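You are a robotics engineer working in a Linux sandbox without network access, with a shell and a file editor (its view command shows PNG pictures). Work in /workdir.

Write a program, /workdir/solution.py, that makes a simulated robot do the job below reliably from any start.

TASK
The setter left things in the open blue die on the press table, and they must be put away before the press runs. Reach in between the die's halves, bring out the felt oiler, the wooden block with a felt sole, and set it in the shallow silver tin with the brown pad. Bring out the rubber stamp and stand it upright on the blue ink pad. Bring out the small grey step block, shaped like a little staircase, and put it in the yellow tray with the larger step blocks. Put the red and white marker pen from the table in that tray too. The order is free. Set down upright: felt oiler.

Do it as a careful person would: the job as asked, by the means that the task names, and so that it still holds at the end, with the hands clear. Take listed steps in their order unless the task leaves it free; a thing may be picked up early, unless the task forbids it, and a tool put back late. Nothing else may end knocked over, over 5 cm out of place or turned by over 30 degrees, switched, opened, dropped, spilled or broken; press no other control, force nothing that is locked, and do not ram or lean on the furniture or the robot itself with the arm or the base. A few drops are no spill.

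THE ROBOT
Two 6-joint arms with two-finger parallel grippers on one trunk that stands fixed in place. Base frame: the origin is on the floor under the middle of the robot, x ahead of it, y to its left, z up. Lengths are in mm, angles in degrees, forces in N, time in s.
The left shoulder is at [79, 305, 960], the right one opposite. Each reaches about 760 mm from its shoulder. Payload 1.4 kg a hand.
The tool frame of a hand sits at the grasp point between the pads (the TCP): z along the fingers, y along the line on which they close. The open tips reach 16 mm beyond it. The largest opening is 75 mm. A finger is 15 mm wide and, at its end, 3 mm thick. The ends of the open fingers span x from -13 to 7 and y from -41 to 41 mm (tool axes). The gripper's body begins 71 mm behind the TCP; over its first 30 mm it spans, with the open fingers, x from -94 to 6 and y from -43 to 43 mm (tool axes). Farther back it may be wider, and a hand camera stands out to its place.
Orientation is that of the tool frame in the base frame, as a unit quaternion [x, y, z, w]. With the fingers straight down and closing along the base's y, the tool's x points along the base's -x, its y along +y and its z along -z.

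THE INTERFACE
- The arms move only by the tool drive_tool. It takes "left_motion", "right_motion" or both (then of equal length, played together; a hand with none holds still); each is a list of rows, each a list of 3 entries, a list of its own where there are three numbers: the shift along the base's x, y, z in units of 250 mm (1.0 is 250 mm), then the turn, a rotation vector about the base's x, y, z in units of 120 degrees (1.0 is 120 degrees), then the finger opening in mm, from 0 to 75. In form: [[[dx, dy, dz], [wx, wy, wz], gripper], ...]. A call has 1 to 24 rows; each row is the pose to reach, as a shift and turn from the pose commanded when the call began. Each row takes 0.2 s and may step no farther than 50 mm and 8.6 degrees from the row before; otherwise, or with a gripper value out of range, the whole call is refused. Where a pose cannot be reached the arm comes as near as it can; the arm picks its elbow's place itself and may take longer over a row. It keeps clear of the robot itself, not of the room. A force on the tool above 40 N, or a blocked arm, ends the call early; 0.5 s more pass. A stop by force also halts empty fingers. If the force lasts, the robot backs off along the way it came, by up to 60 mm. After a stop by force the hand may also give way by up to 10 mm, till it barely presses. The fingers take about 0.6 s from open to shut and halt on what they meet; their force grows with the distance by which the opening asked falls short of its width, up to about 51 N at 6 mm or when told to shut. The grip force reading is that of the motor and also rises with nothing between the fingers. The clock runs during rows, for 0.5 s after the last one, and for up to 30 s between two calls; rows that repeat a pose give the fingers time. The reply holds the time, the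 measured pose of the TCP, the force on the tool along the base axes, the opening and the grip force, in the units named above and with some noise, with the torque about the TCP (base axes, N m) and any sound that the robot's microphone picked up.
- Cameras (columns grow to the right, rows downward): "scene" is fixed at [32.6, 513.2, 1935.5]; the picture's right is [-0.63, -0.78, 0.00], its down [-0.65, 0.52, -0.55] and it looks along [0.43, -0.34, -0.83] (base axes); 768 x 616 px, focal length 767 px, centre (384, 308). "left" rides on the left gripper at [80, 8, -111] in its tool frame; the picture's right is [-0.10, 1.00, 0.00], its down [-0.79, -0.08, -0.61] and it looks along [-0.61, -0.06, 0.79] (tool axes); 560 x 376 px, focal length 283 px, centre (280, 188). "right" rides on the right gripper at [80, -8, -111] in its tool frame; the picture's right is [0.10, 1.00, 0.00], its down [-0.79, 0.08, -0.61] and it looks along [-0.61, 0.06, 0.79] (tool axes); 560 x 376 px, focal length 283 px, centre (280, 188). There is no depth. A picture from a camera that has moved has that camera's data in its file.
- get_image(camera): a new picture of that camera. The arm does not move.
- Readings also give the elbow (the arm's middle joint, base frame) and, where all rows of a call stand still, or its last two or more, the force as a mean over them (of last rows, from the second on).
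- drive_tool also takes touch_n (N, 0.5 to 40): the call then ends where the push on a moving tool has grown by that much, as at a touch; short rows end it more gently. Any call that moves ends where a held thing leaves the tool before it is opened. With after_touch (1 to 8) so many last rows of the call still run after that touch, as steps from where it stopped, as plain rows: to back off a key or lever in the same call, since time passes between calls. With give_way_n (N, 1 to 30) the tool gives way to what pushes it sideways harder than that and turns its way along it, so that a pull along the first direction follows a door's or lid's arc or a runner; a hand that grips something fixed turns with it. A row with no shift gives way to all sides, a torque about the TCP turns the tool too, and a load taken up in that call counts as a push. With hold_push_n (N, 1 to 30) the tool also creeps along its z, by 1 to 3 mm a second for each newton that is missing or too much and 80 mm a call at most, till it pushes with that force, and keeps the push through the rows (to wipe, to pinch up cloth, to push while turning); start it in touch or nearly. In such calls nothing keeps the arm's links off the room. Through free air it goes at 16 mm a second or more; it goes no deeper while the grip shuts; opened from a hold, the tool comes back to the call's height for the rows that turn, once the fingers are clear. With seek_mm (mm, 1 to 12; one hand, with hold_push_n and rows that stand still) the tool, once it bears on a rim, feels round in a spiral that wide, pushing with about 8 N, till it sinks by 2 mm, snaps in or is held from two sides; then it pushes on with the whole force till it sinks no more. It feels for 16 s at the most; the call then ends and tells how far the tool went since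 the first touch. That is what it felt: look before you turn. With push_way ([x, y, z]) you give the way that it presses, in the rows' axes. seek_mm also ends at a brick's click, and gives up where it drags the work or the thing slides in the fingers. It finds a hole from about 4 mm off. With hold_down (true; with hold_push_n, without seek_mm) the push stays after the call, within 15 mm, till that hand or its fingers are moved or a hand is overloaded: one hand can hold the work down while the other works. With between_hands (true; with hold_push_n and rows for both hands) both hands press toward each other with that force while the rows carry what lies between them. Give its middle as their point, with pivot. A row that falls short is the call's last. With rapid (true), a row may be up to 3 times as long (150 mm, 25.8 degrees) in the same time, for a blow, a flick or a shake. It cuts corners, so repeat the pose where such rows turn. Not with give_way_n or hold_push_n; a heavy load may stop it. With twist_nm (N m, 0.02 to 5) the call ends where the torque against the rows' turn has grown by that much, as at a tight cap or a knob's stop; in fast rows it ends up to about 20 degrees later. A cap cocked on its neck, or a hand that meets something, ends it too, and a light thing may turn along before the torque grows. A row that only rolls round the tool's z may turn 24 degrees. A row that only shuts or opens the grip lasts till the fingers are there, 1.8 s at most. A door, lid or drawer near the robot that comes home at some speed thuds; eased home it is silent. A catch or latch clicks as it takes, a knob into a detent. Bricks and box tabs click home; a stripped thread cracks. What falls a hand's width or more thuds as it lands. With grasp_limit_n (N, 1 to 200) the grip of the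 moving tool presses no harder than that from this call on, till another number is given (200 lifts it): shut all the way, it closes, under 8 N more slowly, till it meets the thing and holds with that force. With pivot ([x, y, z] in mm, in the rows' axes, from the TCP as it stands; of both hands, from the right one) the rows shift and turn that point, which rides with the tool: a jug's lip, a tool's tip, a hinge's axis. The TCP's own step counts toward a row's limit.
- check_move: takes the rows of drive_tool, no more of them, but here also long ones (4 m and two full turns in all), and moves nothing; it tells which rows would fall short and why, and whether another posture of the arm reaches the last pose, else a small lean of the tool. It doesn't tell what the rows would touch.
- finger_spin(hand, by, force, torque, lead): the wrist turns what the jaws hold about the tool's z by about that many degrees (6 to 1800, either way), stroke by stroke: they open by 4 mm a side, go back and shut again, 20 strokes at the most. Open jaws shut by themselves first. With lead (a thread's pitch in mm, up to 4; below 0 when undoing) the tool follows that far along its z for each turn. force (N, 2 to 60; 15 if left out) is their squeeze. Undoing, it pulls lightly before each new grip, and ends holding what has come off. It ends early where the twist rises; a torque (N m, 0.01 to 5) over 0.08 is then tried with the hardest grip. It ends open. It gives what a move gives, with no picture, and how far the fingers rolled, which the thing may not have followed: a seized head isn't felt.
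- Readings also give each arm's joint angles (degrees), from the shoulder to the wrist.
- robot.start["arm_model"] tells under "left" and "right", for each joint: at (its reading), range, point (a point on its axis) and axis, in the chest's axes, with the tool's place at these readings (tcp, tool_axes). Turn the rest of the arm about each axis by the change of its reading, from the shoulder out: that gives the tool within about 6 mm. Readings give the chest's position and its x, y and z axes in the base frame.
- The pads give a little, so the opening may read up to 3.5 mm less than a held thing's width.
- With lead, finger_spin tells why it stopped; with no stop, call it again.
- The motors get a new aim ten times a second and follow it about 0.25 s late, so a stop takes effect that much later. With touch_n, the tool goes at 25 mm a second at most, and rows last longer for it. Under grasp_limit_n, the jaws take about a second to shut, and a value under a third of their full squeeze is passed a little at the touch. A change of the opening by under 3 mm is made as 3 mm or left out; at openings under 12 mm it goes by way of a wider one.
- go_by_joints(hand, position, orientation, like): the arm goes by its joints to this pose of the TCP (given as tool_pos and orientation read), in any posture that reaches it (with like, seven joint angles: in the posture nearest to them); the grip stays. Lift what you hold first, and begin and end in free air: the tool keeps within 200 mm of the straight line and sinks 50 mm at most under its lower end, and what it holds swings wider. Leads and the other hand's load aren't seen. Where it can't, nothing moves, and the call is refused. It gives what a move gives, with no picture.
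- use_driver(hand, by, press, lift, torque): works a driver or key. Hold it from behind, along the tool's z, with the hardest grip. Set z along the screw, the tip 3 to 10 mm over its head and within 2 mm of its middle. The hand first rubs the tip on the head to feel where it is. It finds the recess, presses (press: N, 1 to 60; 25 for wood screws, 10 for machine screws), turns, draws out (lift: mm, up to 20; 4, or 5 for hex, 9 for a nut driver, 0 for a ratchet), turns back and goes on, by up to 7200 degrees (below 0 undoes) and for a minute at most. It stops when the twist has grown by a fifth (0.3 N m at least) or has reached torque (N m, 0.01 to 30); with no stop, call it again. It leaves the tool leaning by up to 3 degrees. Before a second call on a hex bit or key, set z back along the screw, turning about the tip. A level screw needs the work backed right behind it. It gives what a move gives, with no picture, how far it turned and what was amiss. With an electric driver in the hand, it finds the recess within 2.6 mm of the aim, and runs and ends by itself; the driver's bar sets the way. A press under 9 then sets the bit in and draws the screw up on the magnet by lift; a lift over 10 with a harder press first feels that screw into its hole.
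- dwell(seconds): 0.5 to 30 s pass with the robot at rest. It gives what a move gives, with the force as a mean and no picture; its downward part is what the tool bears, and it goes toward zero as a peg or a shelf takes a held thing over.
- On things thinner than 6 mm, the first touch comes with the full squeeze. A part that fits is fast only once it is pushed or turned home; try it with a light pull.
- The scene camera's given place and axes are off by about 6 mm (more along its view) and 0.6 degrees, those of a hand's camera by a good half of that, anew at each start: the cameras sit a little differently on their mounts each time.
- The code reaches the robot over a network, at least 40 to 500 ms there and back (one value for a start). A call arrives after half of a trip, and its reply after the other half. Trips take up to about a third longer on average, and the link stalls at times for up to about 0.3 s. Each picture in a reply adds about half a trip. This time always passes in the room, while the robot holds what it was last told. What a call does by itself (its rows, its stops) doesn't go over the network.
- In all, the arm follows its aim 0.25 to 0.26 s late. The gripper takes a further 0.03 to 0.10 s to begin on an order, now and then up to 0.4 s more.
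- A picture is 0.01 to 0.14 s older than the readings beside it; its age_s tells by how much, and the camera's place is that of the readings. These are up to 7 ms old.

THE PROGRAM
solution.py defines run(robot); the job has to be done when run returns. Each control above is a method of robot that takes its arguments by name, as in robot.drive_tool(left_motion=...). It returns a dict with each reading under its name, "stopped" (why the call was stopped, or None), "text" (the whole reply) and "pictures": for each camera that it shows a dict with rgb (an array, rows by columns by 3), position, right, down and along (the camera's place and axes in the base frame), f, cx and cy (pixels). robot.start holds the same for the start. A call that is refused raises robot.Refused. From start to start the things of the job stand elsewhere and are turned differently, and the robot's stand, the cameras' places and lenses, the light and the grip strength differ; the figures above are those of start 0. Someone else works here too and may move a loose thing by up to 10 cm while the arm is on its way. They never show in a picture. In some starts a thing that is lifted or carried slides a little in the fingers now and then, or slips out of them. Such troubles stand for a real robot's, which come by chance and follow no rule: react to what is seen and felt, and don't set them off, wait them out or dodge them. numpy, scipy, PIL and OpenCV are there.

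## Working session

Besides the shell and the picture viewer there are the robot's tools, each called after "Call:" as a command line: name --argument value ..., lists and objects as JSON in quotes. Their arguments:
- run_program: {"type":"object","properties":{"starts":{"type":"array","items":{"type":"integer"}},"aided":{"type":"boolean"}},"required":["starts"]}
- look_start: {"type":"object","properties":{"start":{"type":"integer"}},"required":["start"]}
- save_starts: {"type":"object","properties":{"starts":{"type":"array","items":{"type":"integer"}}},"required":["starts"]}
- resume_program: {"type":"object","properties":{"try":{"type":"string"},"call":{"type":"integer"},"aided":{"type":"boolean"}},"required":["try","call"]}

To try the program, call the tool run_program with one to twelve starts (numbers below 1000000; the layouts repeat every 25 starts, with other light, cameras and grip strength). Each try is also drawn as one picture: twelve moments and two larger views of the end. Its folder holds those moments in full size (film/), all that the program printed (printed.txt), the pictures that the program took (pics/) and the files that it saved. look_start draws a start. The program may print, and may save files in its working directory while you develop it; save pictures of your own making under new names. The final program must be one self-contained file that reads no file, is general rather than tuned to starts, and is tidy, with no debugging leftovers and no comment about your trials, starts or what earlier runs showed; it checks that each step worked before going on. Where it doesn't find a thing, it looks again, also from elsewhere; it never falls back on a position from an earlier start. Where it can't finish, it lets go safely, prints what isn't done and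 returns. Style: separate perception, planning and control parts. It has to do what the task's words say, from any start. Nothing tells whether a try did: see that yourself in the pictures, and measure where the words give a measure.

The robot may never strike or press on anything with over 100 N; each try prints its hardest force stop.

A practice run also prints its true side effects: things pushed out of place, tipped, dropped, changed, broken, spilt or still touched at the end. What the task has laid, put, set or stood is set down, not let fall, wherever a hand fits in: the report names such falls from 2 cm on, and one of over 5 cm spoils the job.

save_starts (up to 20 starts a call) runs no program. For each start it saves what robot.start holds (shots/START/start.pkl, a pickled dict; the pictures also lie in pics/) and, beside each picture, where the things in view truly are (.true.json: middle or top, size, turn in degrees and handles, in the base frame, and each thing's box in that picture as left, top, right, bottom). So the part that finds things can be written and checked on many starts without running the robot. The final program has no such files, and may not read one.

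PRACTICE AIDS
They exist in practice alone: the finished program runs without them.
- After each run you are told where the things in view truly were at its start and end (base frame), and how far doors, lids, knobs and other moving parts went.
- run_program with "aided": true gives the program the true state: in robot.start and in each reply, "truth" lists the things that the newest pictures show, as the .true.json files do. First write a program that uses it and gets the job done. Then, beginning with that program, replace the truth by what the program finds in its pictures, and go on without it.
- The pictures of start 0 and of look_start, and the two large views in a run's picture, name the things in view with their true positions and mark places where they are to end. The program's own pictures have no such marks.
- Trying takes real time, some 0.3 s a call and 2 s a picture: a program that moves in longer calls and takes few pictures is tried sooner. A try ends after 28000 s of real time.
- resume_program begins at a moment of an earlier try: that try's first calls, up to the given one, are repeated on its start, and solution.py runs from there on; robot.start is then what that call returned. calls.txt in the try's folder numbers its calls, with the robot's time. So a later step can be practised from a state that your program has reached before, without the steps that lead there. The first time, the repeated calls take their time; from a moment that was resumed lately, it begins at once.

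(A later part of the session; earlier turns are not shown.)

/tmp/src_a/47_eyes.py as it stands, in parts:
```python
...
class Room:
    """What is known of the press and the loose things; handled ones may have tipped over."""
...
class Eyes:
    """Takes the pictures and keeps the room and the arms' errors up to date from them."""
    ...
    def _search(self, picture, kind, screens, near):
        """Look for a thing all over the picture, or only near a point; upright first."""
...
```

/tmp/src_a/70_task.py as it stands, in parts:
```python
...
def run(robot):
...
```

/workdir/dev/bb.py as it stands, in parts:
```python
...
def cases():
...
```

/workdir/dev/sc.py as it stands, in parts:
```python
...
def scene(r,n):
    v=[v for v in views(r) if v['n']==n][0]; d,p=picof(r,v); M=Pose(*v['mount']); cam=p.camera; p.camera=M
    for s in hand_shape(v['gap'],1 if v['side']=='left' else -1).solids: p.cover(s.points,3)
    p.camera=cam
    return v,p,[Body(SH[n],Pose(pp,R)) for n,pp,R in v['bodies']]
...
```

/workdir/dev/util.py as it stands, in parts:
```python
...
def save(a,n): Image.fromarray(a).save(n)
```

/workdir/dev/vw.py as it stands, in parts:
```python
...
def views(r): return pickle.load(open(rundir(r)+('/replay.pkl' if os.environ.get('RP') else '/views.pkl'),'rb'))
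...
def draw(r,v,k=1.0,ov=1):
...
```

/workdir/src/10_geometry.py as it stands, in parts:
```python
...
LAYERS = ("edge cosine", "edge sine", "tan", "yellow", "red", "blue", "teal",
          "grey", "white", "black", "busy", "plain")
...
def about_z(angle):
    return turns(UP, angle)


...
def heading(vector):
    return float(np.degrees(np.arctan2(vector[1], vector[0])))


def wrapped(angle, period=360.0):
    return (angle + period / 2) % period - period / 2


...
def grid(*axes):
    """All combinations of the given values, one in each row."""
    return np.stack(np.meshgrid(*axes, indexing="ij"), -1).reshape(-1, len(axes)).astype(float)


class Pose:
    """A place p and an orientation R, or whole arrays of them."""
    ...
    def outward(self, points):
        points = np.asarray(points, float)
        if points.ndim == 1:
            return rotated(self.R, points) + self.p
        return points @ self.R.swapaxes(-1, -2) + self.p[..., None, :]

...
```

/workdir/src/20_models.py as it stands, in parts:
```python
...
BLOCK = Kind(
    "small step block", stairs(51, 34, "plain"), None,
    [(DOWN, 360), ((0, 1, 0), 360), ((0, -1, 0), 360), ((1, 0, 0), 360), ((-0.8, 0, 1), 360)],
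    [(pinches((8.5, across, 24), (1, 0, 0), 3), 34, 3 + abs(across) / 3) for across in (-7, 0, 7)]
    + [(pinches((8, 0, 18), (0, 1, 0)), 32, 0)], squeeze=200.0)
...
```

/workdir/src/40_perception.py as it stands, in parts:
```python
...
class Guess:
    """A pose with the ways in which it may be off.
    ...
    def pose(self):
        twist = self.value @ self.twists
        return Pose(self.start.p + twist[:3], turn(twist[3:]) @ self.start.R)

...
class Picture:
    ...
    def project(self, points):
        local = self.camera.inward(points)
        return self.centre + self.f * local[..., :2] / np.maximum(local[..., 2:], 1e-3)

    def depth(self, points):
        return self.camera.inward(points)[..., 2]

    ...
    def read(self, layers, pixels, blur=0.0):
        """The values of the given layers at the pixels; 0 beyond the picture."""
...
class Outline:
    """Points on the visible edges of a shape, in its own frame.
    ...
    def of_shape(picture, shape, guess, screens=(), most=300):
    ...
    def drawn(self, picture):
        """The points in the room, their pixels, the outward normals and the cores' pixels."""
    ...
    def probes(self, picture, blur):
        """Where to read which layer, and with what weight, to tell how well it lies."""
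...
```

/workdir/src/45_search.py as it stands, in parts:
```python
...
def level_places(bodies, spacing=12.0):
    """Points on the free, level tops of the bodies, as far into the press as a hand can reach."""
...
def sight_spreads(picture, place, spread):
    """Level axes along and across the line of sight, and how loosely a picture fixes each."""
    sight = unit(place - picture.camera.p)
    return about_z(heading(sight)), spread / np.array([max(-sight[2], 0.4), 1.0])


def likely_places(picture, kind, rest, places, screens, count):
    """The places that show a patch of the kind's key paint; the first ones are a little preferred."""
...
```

```bash
cd /workdir/dev; cat bb.py st.py debug.py mk.sh lg.sh lib.py bz.py vw.py rp.py tp.py; ls /workdir /workdir/runs 2>/dev/null
```

```text
# block benchmark: match from perturbed truth, search, false positives
from sc import *
import multiprocessing as mp
def cases():
    out=[]
    for r in ('11','12:2','12:4','13:0','13:7','15:2','15:11','15:15','15:18')+tuple(sys.argv[2].split(',') if len(sys.argv)>2 else ()):
        try: V=views(r)
        except Exception: continue
        for v in V:
            if v['held'] or 'rubber stamp' not in V[0]['truth']: continue
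            B=[Body(SH[n],Pose(pp,R)) for n,pp,R in v['bodies']]; P=B[0].pose.p; st=V[0]['truth']['rubber stamp'][0]
            off=P-(st[0]-90,st[1],900); t=v['truth'].get(BLOCK.name)
            if t is None: t=(np.array([st[0],st[1]-110,1127.]),-90,0)
            cam=Pose(*v['camera']); c=t[0]+off
            def vis(c): l=cam.inward(c); return 60<l[2]<420 and abs(l[0])<.9*l[2] and -.5*l[2]<l[1]<.6*l[2]
            if t[0][2]>1100 and vis(c) and cam.p[2]>1100: out.append((r,v['n'],'die',c-(0,0,17),about_z(-90)))
            elif t[0][2]<1000 and vis(P+(90,-110,225)) and cam.p[2]>1110: out.append((r,v['n'],'none',P+(90,-110,210),about_z(-90)))
    V={v['n']:v for v in views('15:11')}; k=[b for b in V[100]['bodies'] if b[0]==BLOCK.name][0]; T0=Pose(k[1],k[2]); c=T0.outward(BLOCK.middle)
    R=about_z(62)@T0.R; T=Pose(c+(-30,15.5,0)-R@BLOCK.middle,R)
    out+=[('15:11',n,'table',np.array((T if n>100 else T0).p),np.array((T if n>100 else T0).R)) for n in (98,100,119,122,126)]
    out+=[('15:11',n,'none',np.array([450,-200,900.]),about_z(0)) for n in (128,130,132,134,136)]
    return out
def one(c):
    r,n,what,p0,R0=c; v,p,B=scene(r,n); T=Pose(p0,R0); S=[b for b in B if b.shape is not BLOCK]; rng=np.random.default_rng(n); t0=time.time()
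    def err(m): return (m.quality,m.share,*(m.pose.outward(BLOCK.middle)-T.outward(BLOCK.middle))[:2],T.apart(m.pose)[1]) if m.pose else (0,0,99,99,99)
    ms=[err(match(p,BLOCK,Pose(T.p+np.r_[rng.normal(size=2)*(4,2),0],about_z(rng.normal()*3)@T.R),S)) for _ in range(3)]
    s=(0,)*5
    if 's' in sys.argv[1]:
        e=Eyes(None,[]); e.room=Room(B[0]); 
        if r=='15:11' and n>90: e.room.handled.add(BLOCK)
        s=err(e._search(p,BLOCK,S,T.p+(0,0,20)+np.r_[rng.normal(size=2)*(8,25),0]))
    return c[:3],np.array(ms),np.array(s),time.time()-t0
if __name__=='__main__':
    C=cases(); K=int(os.environ.get('K',1)); C=[c for i,c in enumerate(C) if c[2]=='table' or i%K==0]
    with mp.Pool(2) as P: O=P.map(one,C,1)
    for what in ('die','table','none'):
        o=[x for x in O if x[0][2]==what and x[1][:,1].max()>.3 or what=='none'==x[0][2]]; M=np.vstack([x[1] for x in o]); S=np.array([x[2] for x in o])
        if what=='none': print(what,len(o),'match q',np.percentile(M[:,0],[50,90,100])*100,'search q',np.percentile(S[:,0],[50,90,100])*100,[(x[0][:2],x[2][0].round(2)) for x in o if x[2][0]>.58]); continue
        for nm,A in (('match',M),('search',S))[:1+('s' in sys.argv[1])]:
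            d=np.hypot(A[:,2],A[:,3]); print(what,len(o),nm,'q0/10/50',np.percentile(A[:,0],[0,10,50])*100,'err50/90/max',np.percentile(d,[50,90,100]),'ang',np.percentile(A[:,4],[50,90,100]))
        print('  bad m',[(*x[0][:2],x[1][:,0].min().round(2),np.hypot(*x[1][:,2:4].T).max().round()) for x in o if x[1][:,0].min()<.6 or np.hypot(*x[1][:,2:4].T).max()>7])
        if 's' in sys.argv[1]: print('  bad s',[(*x[0][:2],x[2][0].round(2),np.hypot(*x[2][2:4]).round(),x[2][4].round()) for x in o if x[2][0]<.63 or np.hypot(*x[2][2:4])>8])
    print('time',sum(x[3] for x in O))
# planner state from a recorded view
from sc import *
import re
class R:
    def __init__(s,d): s.start=d
def errors(r):
    E={}
    for l in open(rundir(r)+'/log.txt'):
        m=re.match(r'\[(\d+) \d+s\]\s+view (\w+) \w+ err \[([^]]*)\]',l)
        if m: E[int(m[1])]=(m[2],np.array(m[3].split(),float))
    return E
def state(r,n):
    s=int(rundir(r).split('start')[-1]); d=load(s if os.path.exists(f'/workdir/shots/{s}') else s%25); arms=[Arm(R(d),h) for h in('left','right')]
    V=views(r); v=[v for v in V if v['n']==n][0]; B=[Body(SH[k],Pose(p,Rm)) for k,p,Rm in v['bodies']]
    room=Room(B[0])
    for b in B[1:]:
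        if b.shape is LARGE_BLOCK: room.blocks.append(b)
        else: room.things[b.shape]=b
    for a in arms:
        a.mount=Pose([80,8*a.mirror,-111],np.array([[-.098*a.mirror,-.787,-.609],[.995,-.078*a.mirror,-.06*a.mirror],[0,-.612,.791]]))
        for k,(side,e) in errors(r).items():
            if k<=n and side==a.side: a.error=e
        if a.side==v['side']:
            a.mount=Pose(*v['mount']); a.reading=a.joints_for(Pose(*v['camera'])@a.mount.inverse())-a.error[:6]; a.gap=v['gap']
            if v['held']: a.held=Body(SH[v['held'][0]],Pose(*v['held'][1:]))
    return room,arms,Planner(room,arms)
def lean(T): return np.degrees(np.arccos(-T.R[...,2,2])).round()

import pickle, time, traceback
np.set_printoptions(precision=1, suppress=True, linewidth=200)
_S = dict(t=0, truth={}, n=0, views=[], c0=time.process_time())
_NAMES = {"yellow tray": "parts tray", "oil tin": "oil pad tin"}
_LIMIT = 1500
_LOG = open("log.txt", "w")
def log(*a):
    print(f"[{_S['n']} {_S['t']:.0f}s]", *a, file=_LOG, flush=True)
    if str(a[0]).startswith(("RESULT", "cpu")): print(*a)
def record(arm, reply, rows):
    _S["t"] = reply["time_s"]
    extra = ""
    if arm.held and _true(arm.held.shape):
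        c = _true(arm.held.shape); extra = f"held {arm.pose.inward(c[0]) - arm.held.middle} z {c[0][2]} {c[1:]}"
    log("    d", arm.side[0], rows, arm.pose.p, round(np.degrees(np.arccos(-arm.pose.R[2, 2]))), "F", arm.force, "gap", arm.gap, extra)
    if reply["stopped"] or reply.get("sound") or "out of reach" in reply["text"]:
        log("  !", reply["stopped"], reply.get("sound"), [l for l in reply["text"].split("\n") if "reach" in l])
def _true(kind):
    return _S["truth"].get(_NAMES.get(kind.name, kind.name))
def note(what, arm, kind, tool):
    log(" ", what, kind.name, "tool", arm.pose.p, "true", _true(kind), "force", arm.force)
def trace(picture, room, arm, registered, seen):
    log("  view", arm.side, registered, "err", arm.error, [(k.name.split()[-1], (room.things[k].middle - _true(k)[0]).round().tolist() if _true(k) else room.things[k].middle.round().tolist()) for k in seen])
    _S["views"].append(dict(n=_S["n"], side=arm.side, camera=(np.array(picture.camera.p), np.array(picture.camera.R)), gap=arm.gap,
        mount=(np.array(arm.mount.p), np.array(arm.mount.R)), truth=dict(_S["truth"]), seen=[k.name for k in seen],
        held=arm.held and (arm.held.shape.name, np.array(arm.held.pose.p), np.array(arm.held.pose.R)),
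        bodies=[(b.shape.name, np.array(b.pose.p), np.array(b.pose.R)) for b in room.bodies()]))
class _Spy:
    def __init__(s, r): s.r = r; s.start = r.start; s.Refused = r.Refused
    def __getattr__(s, name):
        def call(**kw):
            reply = getattr(s.r, name)(**kw); _S["n"] += 1
            for t in reply.get("truth") or []:
                if "centre" in t: _S["truth"][t["name"]] = (np.array(t["centre"]), t.get("yaw"), t.get("tilt"))
            return reply
        return call
_run = run
class _Late(BaseException): pass
def _alarm(*a): raise _Late()
def run(robot):
    import os, signal, threading
    w = threading.Timer(_LIMIT + 60, os._exit, [3]); w.daemon = True; w.start()
    try: signal.signal(signal.SIGALRM, _alarm); signal.alarm(_LIMIT)
    except Exception as e: print("no alarm", e)
    t0 = time.time()
    try: _run(_Spy(robot))
    except (Exception, _Late): print(traceback.format_exc()[-1500:])
    signal.alarm(0); w.cancel()
    log("cpu", time.process_time() - _S["c0"], "real", time.time() - t0)
    pickle.dump(_S["views"], open("views.pkl", "wb"))
#!/bin/bash
cd /workdir; cat src/[0-9]*.py dev/debug.py > solution.py; python -c "import ast;ast.parse(open('solution.py').read())"
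#!/bin/bash
grep -v "  see \|large\|    d \|settled\|register\|mount\|lower" /workdir/runs/$1*/log.txt | sed 's/err \[[^]]*\]//' | cut -c1-${2:-210}
import glob as _g
for _f in sorted(_g.glob(__import__('os').environ.get('SRC','/workdir/src')+'/[0-9]*.py')): exec(compile(open(_f).read(),_f,'exec'))
import sys,time,pickle,json,glob,os
from util import load,truth,starts,loadpic,crop,save
np.set_printoptions(precision=1,suppress=True,linewidth=200,legacy='1.25')
def log(*a): print(*a)
import sys; L=eval(sys.argv[1]); sys.argv=['x','m']
from bb import *
C={c[:2]:c for c in cases()}; ims=[]
for key in L:
    r,n,what,p0,R0=C[key]; v,p,B=scene(r,n); d,_=picof(r,v); T=Pose(p0,R0); S=[b for b in B if b.shape is not BLOCK]; m=match(p,BLOCK,T,S); col=[]; k=5
    print(key,round(m.quality,2),m.pose.p-T.p,round(m.rise,1),'depth',p.depth(T.p).round(),'cam z',p.camera.p[2].round())
    for j,P in enumerate((None,T,m.pose.shifted(m.rise*UP))):
        a=cv2.resize(d['rgb'],None,fx=k,fy=k,interpolation=cv2.INTER_CUBIC)
        for b,c in ((Body(BLOCK,P),(0,255,0)),(B[0],(255,0,0))) if j else ():
            o=Outline.of_shape(p,b.shape,Guess(b.pose),[] if b is B[0] else S,most=3000)
            for u in o.drawn(p)[1]: cv2.circle(a,tuple(((u+.5)*k).astype(int)),1,c,-1)
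        u=(p.project(T.outward(BLOCK.middle))*k).astype(int); col.append(np.pad(a,((400,400),(400,400),(0,0)))[u[1]+220:u[1]+580,u[0]+220:u[0]+580][::-1,::-1])
    ims.append(np.vstack(col))
save(np.hstack(ims),'a.png')
# usage: vw.py run n1,n2,.. [cols] [scale] [overlay]
from lib import *
from PIL import Image
SH={k.name:k for k in (*LOOSE,LARGE_BLOCK,PRESS)}
def rundir(r):
    a,_,b=str(r).partition(':'); return glob.glob(f'/workdir/runs/{int(a):03d}_start{b}*')[0]
def views(r): return pickle.load(open(rundir(r)+('/replay.pkl' if os.environ.get('RP') else '/views.pkl'),'rb'))
def handfiles(r): return sorted(f for f in glob.glob(rundir(r)+'/pics/*.png') if not os.path.basename(f).startswith('000'))
def picof(r,v):
    calls=[l for l in open(rundir(r)+'/calls.txt')]
    k=sum('get_image' in l for l in calls if l.split()[0].rstrip(':.').isdigit() and int(l.split()[0].rstrip(':.'))<=v['n'])
    f=handfiles(r)[k-1]; assert v['side'] in f,(f,v['side'])
    d=loadpic(f); p=Picture(d); p.camera=Pose(*v['camera']); return d,p
def draw(r,v,k=1.0,ov=1):
    d,p=picof(r,v); a=((d['rgb']/255.)**.75*255).astype(np.uint8); a=cv2.resize(a,None,fx=k,fy=k,interpolation=cv2.INTER_CUBIC)
    B=[Body(SH[n],Pose(pp,R)) for n,pp,R in v['bodies']]
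    if v['held']: B.append(Body(SH[v['held'][0]],p.camera@Pose(*v['mount']).inverse()@Pose(*v['held'][1:])))
    for b in B if ov else []:
        o=Outline.of_shape(p,b.shape,Guess(b.pose),[c for c in B if c is not b],most=400)
        if len(o):
            c=(0,255,0) if b.shape.name in v['seen'] else (255,0,255) if v['held'] and b is B[-1] else (255,160,0)
            for u in o.drawn(p)[1]: cv2.circle(a,tuple(((u+.5)*k).astype(int)),0 if k<1.3 else 1,c,-1)
    a=np.ascontiguousarray(a[::-1,::-1]); cv2.putText(a,str(v['n']),(5,18),0,.6,(255,255,0)); return a
if __name__=='__main__':
    r=sys.argv[1]; V={v['n']:v for v in views(r)}; ns=eval('['+sys.argv[2]+']'); cols=int(sys.argv[3]) if len(sys.argv)>3 else 2
    k=float(sys.argv[4]) if len(sys.argv)>4 else 1.; ov=int(sys.argv[5]) if len(sys.argv)>5 else 1
    ims=[draw(r,V[n],k,ov) for n in ns]; ims+=[0*ims[0]]*(-len(ims)%cols)
    save(np.vstack([np.hstack(ims[i:i+cols]) for i in range(0,len(ims),cols)]),'/workdir/dev/a.png')
# replay the hand views of a run through the present perception
from st import *
TN={"yellow tray":"parts tray","oil tin":"oil pad tin"}
import lib
class Rob:
    def get_image(s,camera): return dict(pictures={camera:s.d})
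def replay(r,show=True):
    V=views(r); room,arms,pl=state(r,V[0]['n']); rob=Rob(); eyes=Eyes(rob,arms); eyes.room=room; out=[]; G=lib.__dict__; msgs=[]
    G['log']=lambda *a: msgs.append(' '.join(map(str,a))); G['trace']=lambda p,rm,a,reg,seen: msgs.append(('reg',reg,p))
    for a in arms: a.error=np.zeros(9)
    st=V[0]['truth']['rubber stamp'][0]; off=room.press.pose.p-(st-(90,0,249)); prev=V[0]; NV=[]
    for v in V:
        a=arms[v['side']=='right']; rob.d,_=picof(r,v); a.mount=Pose(*v['mount']); a.gap=v['gap']
        a.stated_mount=Pose([80,8*a.mirror,-111],a.mount.R)
        a.stated_mount=stated(r,a); a.note_camera(Picture(rob.d).camera)
        rec={SH[k]:Pose(p,Rm) for k,p,Rm in v['bodies'] if SH[k] in LOOSE}
        a.held=v['held'] and Body(SH[v['held'][0]],Pose(*v['held'][1:]))
        for k in LOOSE:
            t=v['truth'].get(TN.get(k.name,k.name))
            if k not in rec or (a.held and a.held.shape is k): room.things.pop(k,None)
            elif k in room.things and t is not None and np.linalg.norm(room.things[k].middle-t[0]-off)>40 or k not in room.things and k.name not in v['seen']: room.put(k,rec[k])
        room.blocks=[Body(LARGE_BLOCK,Pose(p,Rm)) for k,p,Rm in v['bodies'] if k==LARGE_BLOCK.name]
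        wanted=[SH[k] for k in v['seen'] if SH[k] in CARRIED][-1:] if not a.held else []
        near=rec[wanted[0]].p if wanted else None
        eyes._find_blocks=lambda *a: None
        msgs.clear(); seen=eyes.look_from_hand(a,wanted,near); reg=[m for m in msgs if m[0]=='reg'][0]; p=reg[2]
        es=[]
        for k in seen:
            t=v['truth'].get(TN.get(k.name,k.name))
            if t is not None:
                e=room.things[k].middle-t[0]-off; ya=wrapped(heading(room.things[k].pose.R[:,0])-t[1],180)
                es.append(f"{k.name.split()[-1]} {seen[k].quality:.2f}/{seen[k].share:.1f} {e[0]:.0f},{e[1]:.0f},{ya:.0f}°")
                if k in wanted: out.append((r,v['n'],k.name,*e[:2],ya))
        for k in wanted:
            if k not in seen: es.append('MISSED '+k.name); out.append((r,v['n'],k.name,np.nan,np.nan,np.nan))
        if show: print(v['n'],v['side'][0],[m.split()[1] for m in msgs if type(m) is str and 'register' in m],[m[7:] for m in msgs if type(m) is str and ('grip' in m or 'miss' in m)],' | '.join(es),flush=True)
        NV.append(dict(v,camera=(np.array(p.camera.p),np.array(p.camera.R)),seen=[k.name for k in seen],held=a.held and (a.held.shape.name,np.array(a.held.pose.p),np.array(a.held.pose.R)),bodies=[(b.shape.name,np.array(b.pose.p),np.array(b.pose.R)) for b in room.bodies()]))
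    pickle.dump(NV,open(rundir(r)+'/replay.pkl','wb'))
    return out
_st={}
def stated(r,a):
    if (r,a.side) not in _st:
        s=int(rundir(r).split('start')[-1]); d=load(s if os.path.exists(f'/workdir/shots/{s}') else s%25); b=Arm(R(d),a.side)
        _st[r,a.side]=b.pose.inverse()@Picture(d['pictures'][a.side]).camera
    return _st[r,a.side]
if __name__=='__main__':
    O=[o for r in sys.argv[1].split(',') for o in replay(r,len(sys.argv)<3)]
    for k in CARRIED:
        e=np.abs(np.array([o[3:] for o in O if o[2]==k.name]).reshape(-1,3))
        if len(e): print(k.name,len(e),'missed',np.isnan(e[:,0]).sum(),'median',np.nanmedian(e,0),'p90',np.nanpercentile(e,90,0),'max',np.nanmax(e,0))
from ts import *
class R:
    def __init__(s,d): s.start=d
def setup(s):
    d=load(s); arms=[Arm(R(d),h) for h in('left','right')]; T=truth(s)
    st=[t for t in T if t['name']=='rubber stamp'][0]['centre']
    room=Room(Body(PRESS,Pose([st[0]-90,st[1],900])))
    for t in T:
        if 'centre' not in t: continue
        if t['name'] in KINDS: room.things[KINDS[t['name']]]=Body(KINDS[t['name']],tpose(t))
        if t['name']=='large step block': room.blocks.append(Body(LARGE_BLOCK,tpose(t)))
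    for k,dy,dx in((OILER,100,-3),(BLOCK,-110,0)): room.things[k]=Body(k,Pose([st[0]+dx,st[1]+dy,1110],about_z(-90)))
    for a in arms: a.mount=Pose([80,8*a.mirror,-111],np.array([[-.098*a.mirror,-.787,-.609],[.995,-.078*a.mirror,-.06*a.mirror],[0,-.612,.791]]))
    return room,arms,Planner(room,arms)
def lean(T): return round(np.degrees(np.arccos(-T.R[2,2])))
if __name__=='__main__':
  for s in eval(sys.argv[1]):
    room,arms,pl=setup(s); print('start',s,room.press.pose.p,len(room.blocks))
    for k in CARRIED:
        if k not in room.things or HOMES[k] not in room.things: print('  ',k.name,'unknown'); continue
        for step in range(3):
            t0=time.time(); g=pl.goals(k,HOMES[k]); th=room.things[k]
            for stops in range(2):
                m=pl.first_move(th,g,stops)
                if m: break
            if not m: print('  ',k.name,'NONE',len(g.poses),[len(pl.picks(a,th)) for a in arms],f'{time.time()-t0:.0f}s'); break
            a,b=th.pose@k.grips[m.grip],m.place@k.grips[m.grip]
            print('  ',k.name.split()[-1],stops,m.arm.side,f'{m.cost:.0f}','lean',lean(a),lean(b),'to',m.place.p.round(),m.arm.joints_for(a).round()[2:],m.arm.joints_for(b).round()[2:],f'{time.time()-t0:.0f}s',flush=True)
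            room.things[k]=Body(k,m.place)
            if not stops: break
/workdir:
dev
m0.png
m1.png
m2.png
m3.png
pics
runs
shots
solution.py
src
start0
tab.py

/workdir/runs:
002_start1
004_start0
005_start0
006_start0
007_start25
008_start25
009_start0
010_start2
011_start2
012_start2
012_start4
013_start0
013_start7
014_start11
014_start15
014_start18
014_start2
015_start11
015_start15
015_start18
015_start2
```

```bash
cd /workdir/dev; export OMP_NUM_THREADS=1 OPENBLAS_NUM_THREADS=1; cat sc.py; python - <<'E'
import sys; sys.argv=['x','m']
from bb import *
C=cases(); print([(c[0],c[1],c[2]) for c in C])
E
diff /tmp/src_a/40_perception.py ../src/40_perception.py; diff /tmp/src_a/45_search.py ../src/45_search.py; diff /tmp/src_a/47_eyes.py ../src/47_eyes.py;  diff /tmp/src_a/20_models.py ../src/20_models.py
```

```text
from vw import *
def scene(r,n):
    v=[v for v in views(r) if v['n']==n][0]; d,p=picof(r,v); M=Pose(*v['mount']); cam=p.camera; p.camera=M
    for s in hand_shape(v['gap'],1 if v['side']=='left' else -1).solids: p.cover(s.points,3)
    p.camera=cam
    return v,p,[Body(SH[n],Pose(pp,R)) for n,pp,R in v['bodies']]
if __name__=='__main__':
  for n in (42,44,49,52):
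    v,p,B=scene(11,n); S=[b for b in B if b.shape is not BLOCK]; pl=level_places(S); t0=time.time()
    print(n,p.camera.p,np.array(likely_places(p,BLOCK,pl,S,10)).round().tolist())
    m=match(p,BLOCK,Pose([694,24,1110],about_z(-90)),S); print('  true',m.quality,m.share,m.pose.p)
    m=search(p,BLOCK,pl,S,BLOCK.rests[:1],10); print('  found',m.quality,m.share,m.pose.p,heading(m.pose.R[:,0]),time.time()-t0)
[('11', 42, 'die'), ('11', 44, 'die'), ('11', 49, 'die'), ('11', 52, 'die'), ('12:2', 13, 'die'), ('12:2', 42, 'die'), ('12:2', 47, 'die'), ('12:2', 52, 'die'), ('12:4', 52, 'die'), ('12:4', 54, 'die'), ('12:4', 56, 'die'), ('12:4', 60, 'die'), ('12:4', 155, 'none'), ('12:4', 157, 'none'), ('12:4', 159, 'none'), ('12:4', 161, 'none'), ('12:4', 163, 'none'), ('12:4', 168, 'none'), ('12:4', 174, 'none'), ('12:4', 179, 'none'), ('12:4', 185, 'none'), ('12:4', 196, 'none'), ('12:4', 201, 'none'), ('12:4', 207, 'none'), ('13:0', 46, 'die'), ('13:0', 49, 'die'), ('13:0', 51, 'die'), ('13:0', 53, 'die'), ('13:0', 84, 'none'), ('13:0', 130, 'none'), ('13:0', 132, 'none'), ('13:0', 134, 'none'), ('13:7', 13, 'die'), ('13:7', 52, 'die'), ('13:7', 54, 'die'), ('13:7', 57, 'die'), ('13:7', 62, 'die'), ('13:7', 69, 'die'), ('13:7', 71, 'die'), ('13:7', 73, 'die'), ('13:7', 102, 'none'), ('13:7', 165, 'none'), ('15:2', 13, 'die'), ('15:2', 37, 'die'), ('15:2', 43, 'die'), ('15:2', 47, 'die'), ('15:2', 50, 'die'), ('15:2', 55, 'die'), ('15:2', 59, 'die'), ('15:2', 83, 'none'), ('15:2', 133, 'none'), ('15:11', 55, 'die'), ('15:11', 58, 'die'), ('15:11', 61, 'die'), ('15:11', 64, 'die'), ('15:15', 39, 'die'), ('15:15', 41, 'die'), ('15:15', 43, 'die'), ('15:15', 45, 'die'), ('15:15', 78, 'none'), ('15:15', 122, 'none'), ('15:18', 72, 'die'), ('15:18', 77, 'die'), ('15:18', 79, 'die'),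 ('15:18', 81, 'die'), ('15:18', 110, 'none'), ('15:18', 154, 'none'), ('15:11', 98, 'table'), ('15:11', 100, 'table'), ('15:11', 119, 'table'), ('15:11', 122, 'table'), ('15:11', 126, 'table'), ('15:11', 128, 'none'), ('15:11', 130, 'none'), ('15:11', 132, 'none'), ('15:11', 134, 'none'), ('15:11', 136, 'none')]
82c82
<                    ramp(-lighter, 0.2, 0.7), 0 * grey]
---
>                    ramp(-lighter, 0.2, 0.7), np.hypot(*layers[:2]), 0 * grey]
138c138
<     the creases, and share is the part of the whole outline that is in view.
---
>     the creases and the faint seams, and share is the part of the whole outline that is in view.
141c141
<     def __init__(self, guess, points, tangents, cores, paints, rim, share=1.0):
---
>     def __init__(self, guess, points, tangents, cores, paints, rim, seams=False, share=1.0):
143c143
<         self.paints, self.rim, self.share = paints, rim, share
---
>         self.paints, self.rim, self.seams, self.share = paints, rim, seams, share
153c153,154
<         chosen = np.flatnonzero(rim | (shape.creases & facing.all(1)))
---
>         near = picture.depth(pose.outward(shape.points)) < 1.3 * picture.f
>         chosen = np.flatnonzero(rim | (shape.creases & facing.all(1) & (near | ~shape.seams)))
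168c169,170
<                        shape.layers[chosen], rim[chosen], seen.mean() if len(seen) else 0.0)
---
>                        shape.layers[chosen], rim[chosen], shape.seams[chosen],
>                        seen.mean() if len(seen) else 0.0)
206c208
<         return float(np.average(edges, weights=1.0 + self.rim))
---
>         return float(np.average(edges, weights=1.0 + self.rim - 0.6 * self.seams))
64c64
<     """The places that show a patch of the kind's key paint; without one, the first in view."""
---
>     """The places that show a patch of the kind's key paint; the first ones are a little preferred."""
69,76c69,74
<     places, raised = places[seen], raised[seen]
<     scores, chosen = np.linspace(1, 0.5, len(places)), []
<     if kind.key:
<         pixels, ring = picture.project(raised)[:, None], about_z(np.arange(0, 360, 45))[:, :2, 0]
<         radii = picture.f / picture.depth(raised)[:, None, None] * key.radius
<         inner, outer = (picture.read(LAYERS.index(kind.key), pixels + share * radii * ring, 3.0).mean(1)
<                         for share in (0.3, 1.5))
<         scores = inner - 0.6 * outer
---
>     places, raised, chosen = places[seen], raised[seen], []
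>     pixels, ring = picture.project(raised)[:, None], about_z(np.arange(0, 360, 45))[:, :2, 0]
>     radii = picture.f / picture.depth(raised)[:, None, None] * key.radius
>     inner, outer = (picture.read(LAYERS.index(kind.key or "busy"), pixels + share * radii * ring, 3.0).mean(1)
>                     for share in (0.3, 1.5))
>     scores = inner - 0.6 * outer + np.linspace(0 if kind.key else 0.4, 0, len(places))
83c83
< def stairs(length, height):
---
> def stairs(length, height, paint):
86c86
<                 "grey", creases=True) for k in range(5)]
---
>                 paint, creases=True) for k in range(5)]
170c170
<     "small step block", stairs(51, 34), None,
---
>     "small step block", stairs(51, 34, "plain"), None,
199c199
< LARGE_BLOCK = Kind("large step block", stairs(60, 40), "grey", [(DOWN, 360)])
---
> LARGE_BLOCK = Kind("large step block", stairs(60, 40, "grey"), "grey", [(DOWN, 360)])
```

```bash
cd /workdir/dev; export OMP_NUM_THREADS=1 OPENBLAS_NUM_THREADS=1; python - <<'E'
import sys; sys.argv=['x','m']
from bb import *
keys=[('11',42),('12:4',52),('13:0',46),('13:7',13),('15:2',37),('15:11',55),('15:15',39),('15:18',72),('15:11',119)]
ims=[]
for r,n in keys:
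    v=[v for v in views(r) if v['n']==n][0]; ims.append(draw(r,v,1.0,0))
save(np.vstack([np.hstack(ims[i:i+3]) for i in (0,3,6)]),'a.png')
E
```

```text
(no output)
```

View /workdir/dev/a.png

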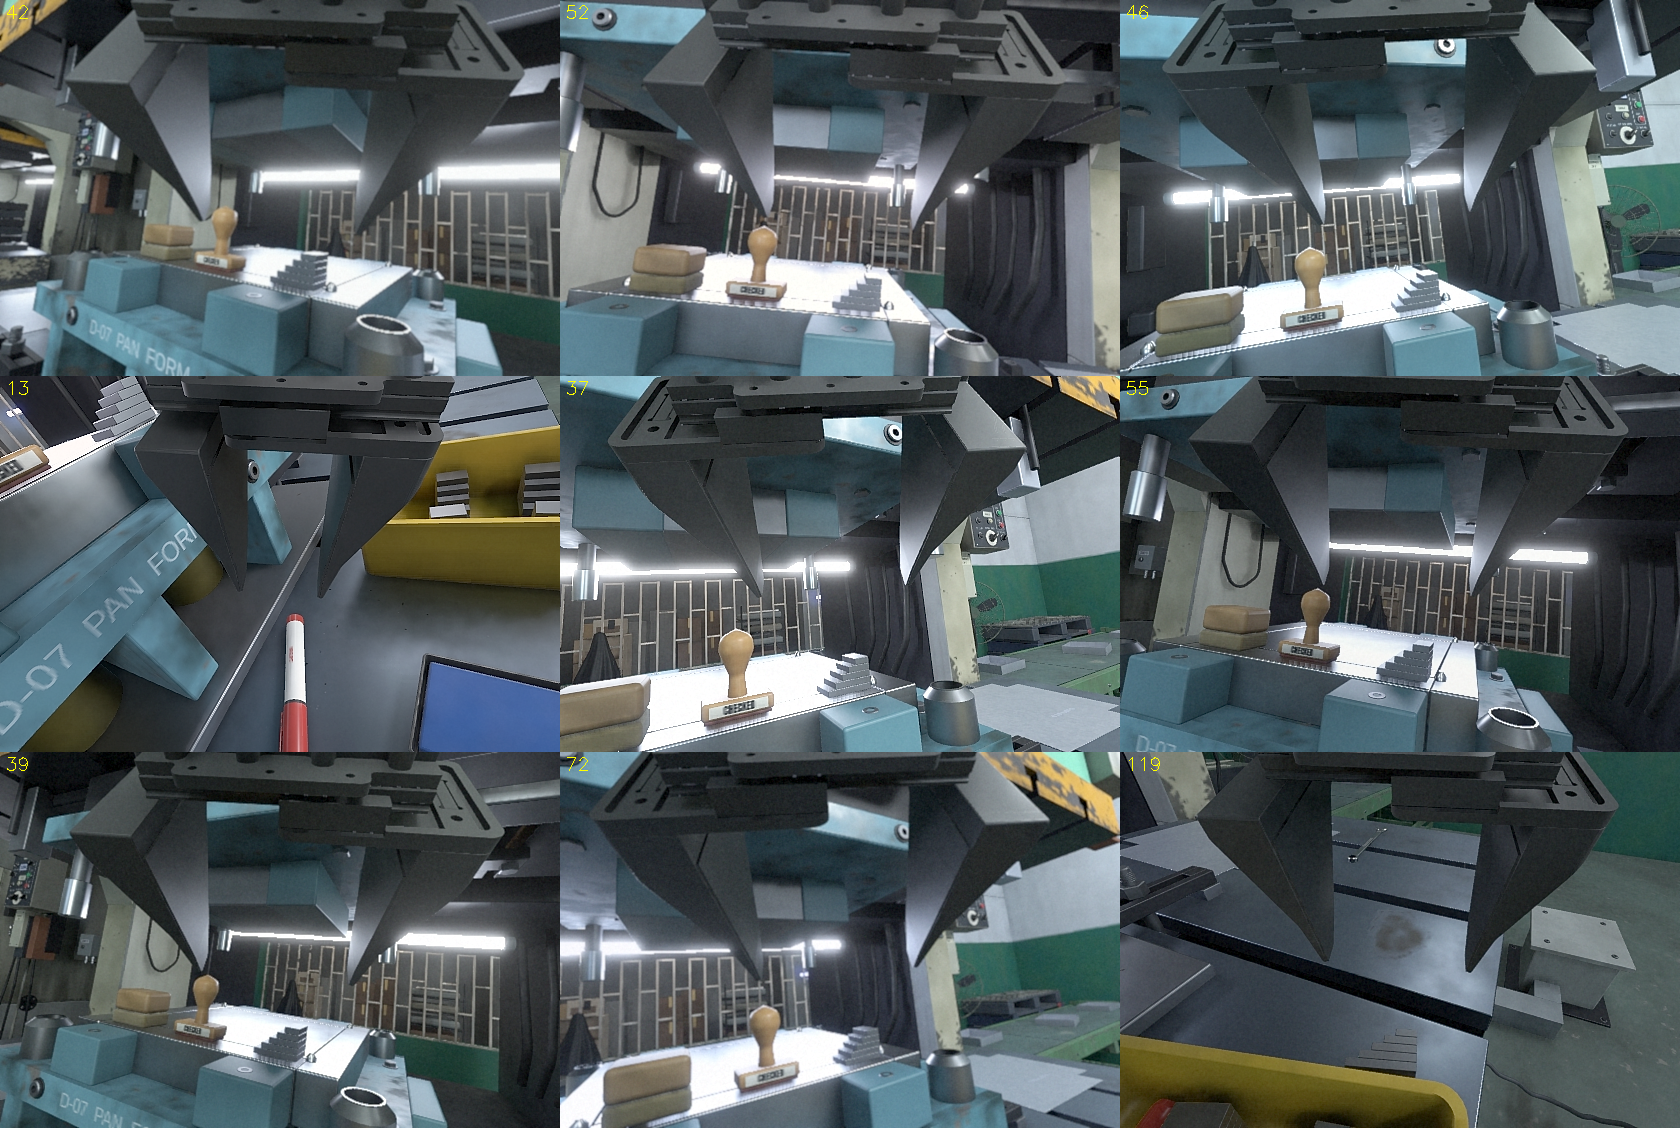

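```bash
cd /workdir/dev; export OMP_NUM_THREADS=1 OPENBLAS_NUM_THREADS=1; cat > e5.py <<'E'
import sys; sys.argv=['x','m']
from bb import *
import cProfile,pstats
C={c[:2]:c for c in cases()}
r,n,what,p0,R0=C['13:0',46]; v,p,B=scene(r,n); T=Pose(p0,R0); S=[b for b in B if b.shape is not BLOCK]
e=Eyes(None,[]); e.room=Room(B[0])
cProfile.run("m=e._search(p,BLOCK,S,T.p+(0,0,20))",'/tmp/prof'); print(m.quality,m.pose.p-T.p)
pstats.Stats('/tmp/prof').sort_stats('cumtime').print_stats(14)
print(len(BLOCK.points))
E
timeout 300 python e5.py | cut -c1-150
```

```text
0.7535711393889 [-1.2 -1.3  0. ]
Fri Dec 25 19:42:06 2026    /tmp/prof

         1290623 function calls (1287845 primitive calls) in 13.363 seconds

   Ordered by: cumulative time
   List reduced from 258 to 14 due to restriction <14>

   ncalls  tottime  percall  cumtime  percall filename:lineno(function)
        1    0.000    0.000   13.363   13.363 {built-in method builtins.exec}
        1    0.000    0.000   13.363   13.363 <string>:1(<module>)
        1    0.002    0.002   13.362   13.362 /workdir/src/47_eyes.py:183(_search)
        1    0.145    0.145   13.324   13.324 /workdir/src/45_search.py:127(search)
      674    1.691    0.003    7.869    0.012 /workdir/src/40_perception.py:256(coarse)
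      698    0.593    0.001    2.980    0.004 /workdir/src/40_perception.py:148(of_shape)
     2874    1.224    0.000    1.861    0.001 /workdir/src/40_perception.py:115(read)
      866    0.153    0.000    1.712    0.002 /workdir/src/40_perception.py:243(_linearised)
     2246    0.284    0.000    1.614    0.001 /workdir/src/40_perception.py:180(drawn)
     6168    0.244    0.000    1.552    0.000 /workdir/src/40_perception.py:40(pose)
     1397    0.059    0.000    1.321    0.001 /workdir/src/40_perception.py:126(hidden)
     1028    0.363    0.000    1.228    0.001 /workdir/src/10_geometry.py:245(entry)
     1364    0.179    0.000    1.196    0.001 /workdir/src/40_perception.py:189(probes)
        8    0.002    0.000    1.125    0.141 /workdir/src/45_search.py:104(match)


720
```

```bash
cd /workdir/dev; export OMP_NUM_THREADS=1 OPENBLAS_NUM_THREADS=1; cat > e5.py <<'E'
import sys; sys.argv=['x','m']
from bb import *
C={c[:2]:c for c in cases()}
GREY=LAYERS.index('grey')
def scan(picture, kind, place, rest, yaws, step=1.5):
    axes, spreads = sight_spreads(picture, place, 12)
    mm = picture.depth(place)/picture.f*step
    sh = grid(np.arange(-12,12.1,mm)*spreads[0]/12, np.arange(-12,12.1,mm),[0])@axes.T
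    out=[]
    for yaw in yaws:
        pose = Pose(place, about_z(yaw)) @ rest
        o = Outline.of_shape(picture, kind, Guess(pose), most=120)
        if len(o)<12: continue
        o.paints=o.paints*0+GREY
        layers,pixels,weights=o.probes(picture,1.5)
        pts=pose.outward(o.points)
        mv=picture.project(pts+sh[:,None])-picture.project(pts)
        rd=picture.read(layers,np.float32(pixels+mv[:,None]),1.0)*np.float32(weights)
        w=(1+o.rim-.6*o.seams); w=w/w.sum()
        e=rd[:,:2].sum(1)@w*o.share**.5; g=rd[:,2:].sum(1).mean(1)*o.share**.5
        nb=[(picture.read(layers[:2],np.float32(pixels[:2]+s*o.drawn(picture)[2]+mv[:,None]),1.0)*np.float32(weights[:2])).sum(1).clip(0)@w for s in (-3,3)]
        out.append(np.c_[pose.p+sh,np.full(len(sh),yaw),e,g,np.mean(nb,0)])
    return out
def one(key):
    r,n,what,p0,R0=C[key]; v,p,B=scene(r,n); T=Pose(p0,R0); S=[b for b in B if b.shape is not BLOCK]; t0=time.time()
    places=level_places(S); d=np.linalg.norm(places-T.p,axis=1); places=places[np.argsort(d)[:(d<240).sum()]]
    pl=likely_places(p,BLOCK,BLOCK.rests[0][0],places,S,45)
    A=np.vstack([a for q in pl for a in scan(p,BLOCK,q,BLOCK.rests[0][0],range(0,360,15))] or [np.zeros((1,7))])
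    ok=(np.linalg.norm((A[:,:3]-T.p)/(2,1,1),axis=1)<6)&(np.abs(wrapped(A[:,3]-heading(T.R[:,0])))<16)
    far=np.linalg.norm((A[:,:3]-T.p)/(2,1,1),axis=1)>25
    s=''
    if not ok.any(): return f'{key} no candidate {len(pl)}'
    for nm,sc in (('e',A[:,4]),('e+g',A[:,4]+A[:,5]),('e+.5g',A[:,4]+.5*A[:,5]),('e-nb',A[:,4]-.7*A[:,6]),('all',A[:,4]+.4*A[:,5]-.7*A[:,6])):
        b=sc[ok].max(); k=np.flatnonzero(far)[sc[far].argmax()]
        s+=f' {nm} {b:.2f}/{sc[~ok&~far].max():.2f}/{sc[k]:.2f}'
    return f'{key}{s} {(A[k,:3]-T.p).round()} {time.time()-t0:.0f}s'
with mp.Pool(2) as P:
    for x in P.imap(one,[('11',42),('12:2',42),('12:4',52),('13:0',46),('13:7',52),('15:2',37),('15:11',55),('15:15',39),('15:18',72),('15:2',47),('13:7',62),('12:4',60)]): print(x,flush=True)
E
timeout 500 python e5.py | cut -c1-190
```

```text
('11', 42) e 0.36/0.34/0.34 e+g 0.93/0.83/0.81 e+.5g 0.64/0.58/0.56 e-nb 0.26/0.18/0.19 all 0.49/0.38/0.38 [51. 16.  0.] 19s
('12:2', 42) e 0.44/0.33/0.30 e+g 0.91/0.87/0.73 e+.5g 0.67/0.60/0.50 e-nb 0.31/0.19/0.17 all 0.49/0.39/0.33 [ 32. -24.   0.] 12s
('12:4', 52) e 0.42/0.30/0.38 e+g 0.96/0.83/0.73 e+.5g 0.69/0.56/0.52 e-nb 0.35/0.19/0.22 all 0.57/0.40/0.34 [-28.  99.   0.] 22s
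('13:0', 46) e 0.44/0.30/0.43 e+g 0.94/0.80/0.87 e+.5g 0.69/0.55/0.65 e-nb 0.32/0.19/0.29 all 0.52/0.39/0.43 [  0. 208.   0.] 19s
('13:7', 52) e 0.50/0.34/0.46 e+g 1.03/0.87/0.81 e+.5g 0.77/0.60/0.57 e-nb 0.41/0.23/0.30 all 0.62/0.43/0.34 [-26. 193.   0.] 23s
('15:2', 37) e 0.50/0.37/0.33 e+g 0.98/0.85/0.76 e+.5g 0.74/0.58/0.54 e-nb 0.35/0.21/0.17 all 0.54/0.38/0.36 [ 33. -22.   0.] 15s
('15:11', 55) e 0.44/0.31/0.45 e+g 0.99/0.84/0.75 e+.5g 0.72/0.57/0.55 e-nb 0.36/0.18/0.30 all 0.57/0.39/0.38 [ 90. 135.   0.] 24s
('15:15', 39) e 0.39/0.28/0.40 e+g 0.95/0.84/0.74 e+.5g 0.67/0.56/0.52 e-nb 0.33/0.21/0.24 all 0.55/0.42/0.35 [83. 11.  0.] 21s
('15:18', 72) e 0.34/0.33/0.35 e+g 0.82/0.85/0.77 e+.5g 0.58/0.59/0.53 e-nb 0.17/0.15/0.21 all 0.35/0.35/0.33 [-16. -52.   0.] 16s
('15:2', 47) e 0.54/0.46/0.45 e+g 1.03/0.93/0.90 e+.5g 0.79/0.70/0.64 e-nb 0.44/0.34/0.23 all 0.63/0.52/0.43 [18. 44.  0.] 26s
('13:7', 62) e 0.43/0.39/0.42 e+g 0.83/0.80/0.84 e+.5g 0.63/0.60/0.63 e-nb 0.28/0.23/0.20 all 0.44/0.39/0.35 [-43. 159.   0.] 31s
('12:4', 60) e 0.57/0.43/0.39 e+g 0.97/0.87/0.79 e+.5g 0.77/0.65/0.59 e-nb 0.36/0.21/0.19 all 0.52/0.38/0.33 [-24. -45.   0.] 30s
```

```bash
cd /workdir/dev; export OMP_NUM_THREADS=1 OPENBLAS_NUM_THREADS=1; timeout 250 python bb.py m; rm -rf /tmp/src_b; cp -r ../src /tmp/src_b; sed -i 's/stairs(51, 34, "plain")/stairs(51, 34, "grey")/' /tmp/src_b/20_models.py; SRC=/tmp/src_b timeout 250 python bb.py m
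```

```text
die 41 match q0/10/50 [57.9 62.  71.7] err50/90/max [2.5 5.3 8.9] ang [1.3 3.2 7.9]
  bad m [('11', 42, 0.59, 4.0), ('11', 44, 0.6, 8.0), ('12:2', 47, 0.59, 3.0), ('13:7', 13, 0.64, 8.0), ('15:2', 43, 0.58, 9.0)]
table 5 match q0/10/50 [61.2 62.6 68.5] err50/90/max [0.4 1.  6.5] ang [0.3 1.1 1.4]
  bad m []
none 29 match q [25.  38.2 52.7] search q [0. 0. 0.] []
time 32.30897498130798
die 41 match q0/10/50 [45.3 61.9 71.8] err50/90/max [ 2.8  7.5 13.7] ang [1.1 3.5 7.9]
  bad m [('11', 42, 0.62, 9.0), ('11', 44, 0.6, 9.0), ('12:4', 60, 0.72, 8.0), ('13:7', 13, 0.62, 8.0), ('15:2', 43, 0.57, 12.0), ('15:2', 50, 0.45, 4.0), ('15:2', 55, 0.66, 14.0), ('15:2', 59, 0.67, 9.0), ('15:11', 61, 0.55, 9.0), ('15:18', 77, 0.63, 8.0)]
table 5 match q0/10/50 [61.6 62.7 68.5] err50/90/max [0.4 1.  6.5] ang [0.3 1.2 1.4]
  bad m []
none 29 match q [14.7 38.1 51. ] search q [0. 0. 0.] []
time 32.973655462265015
```

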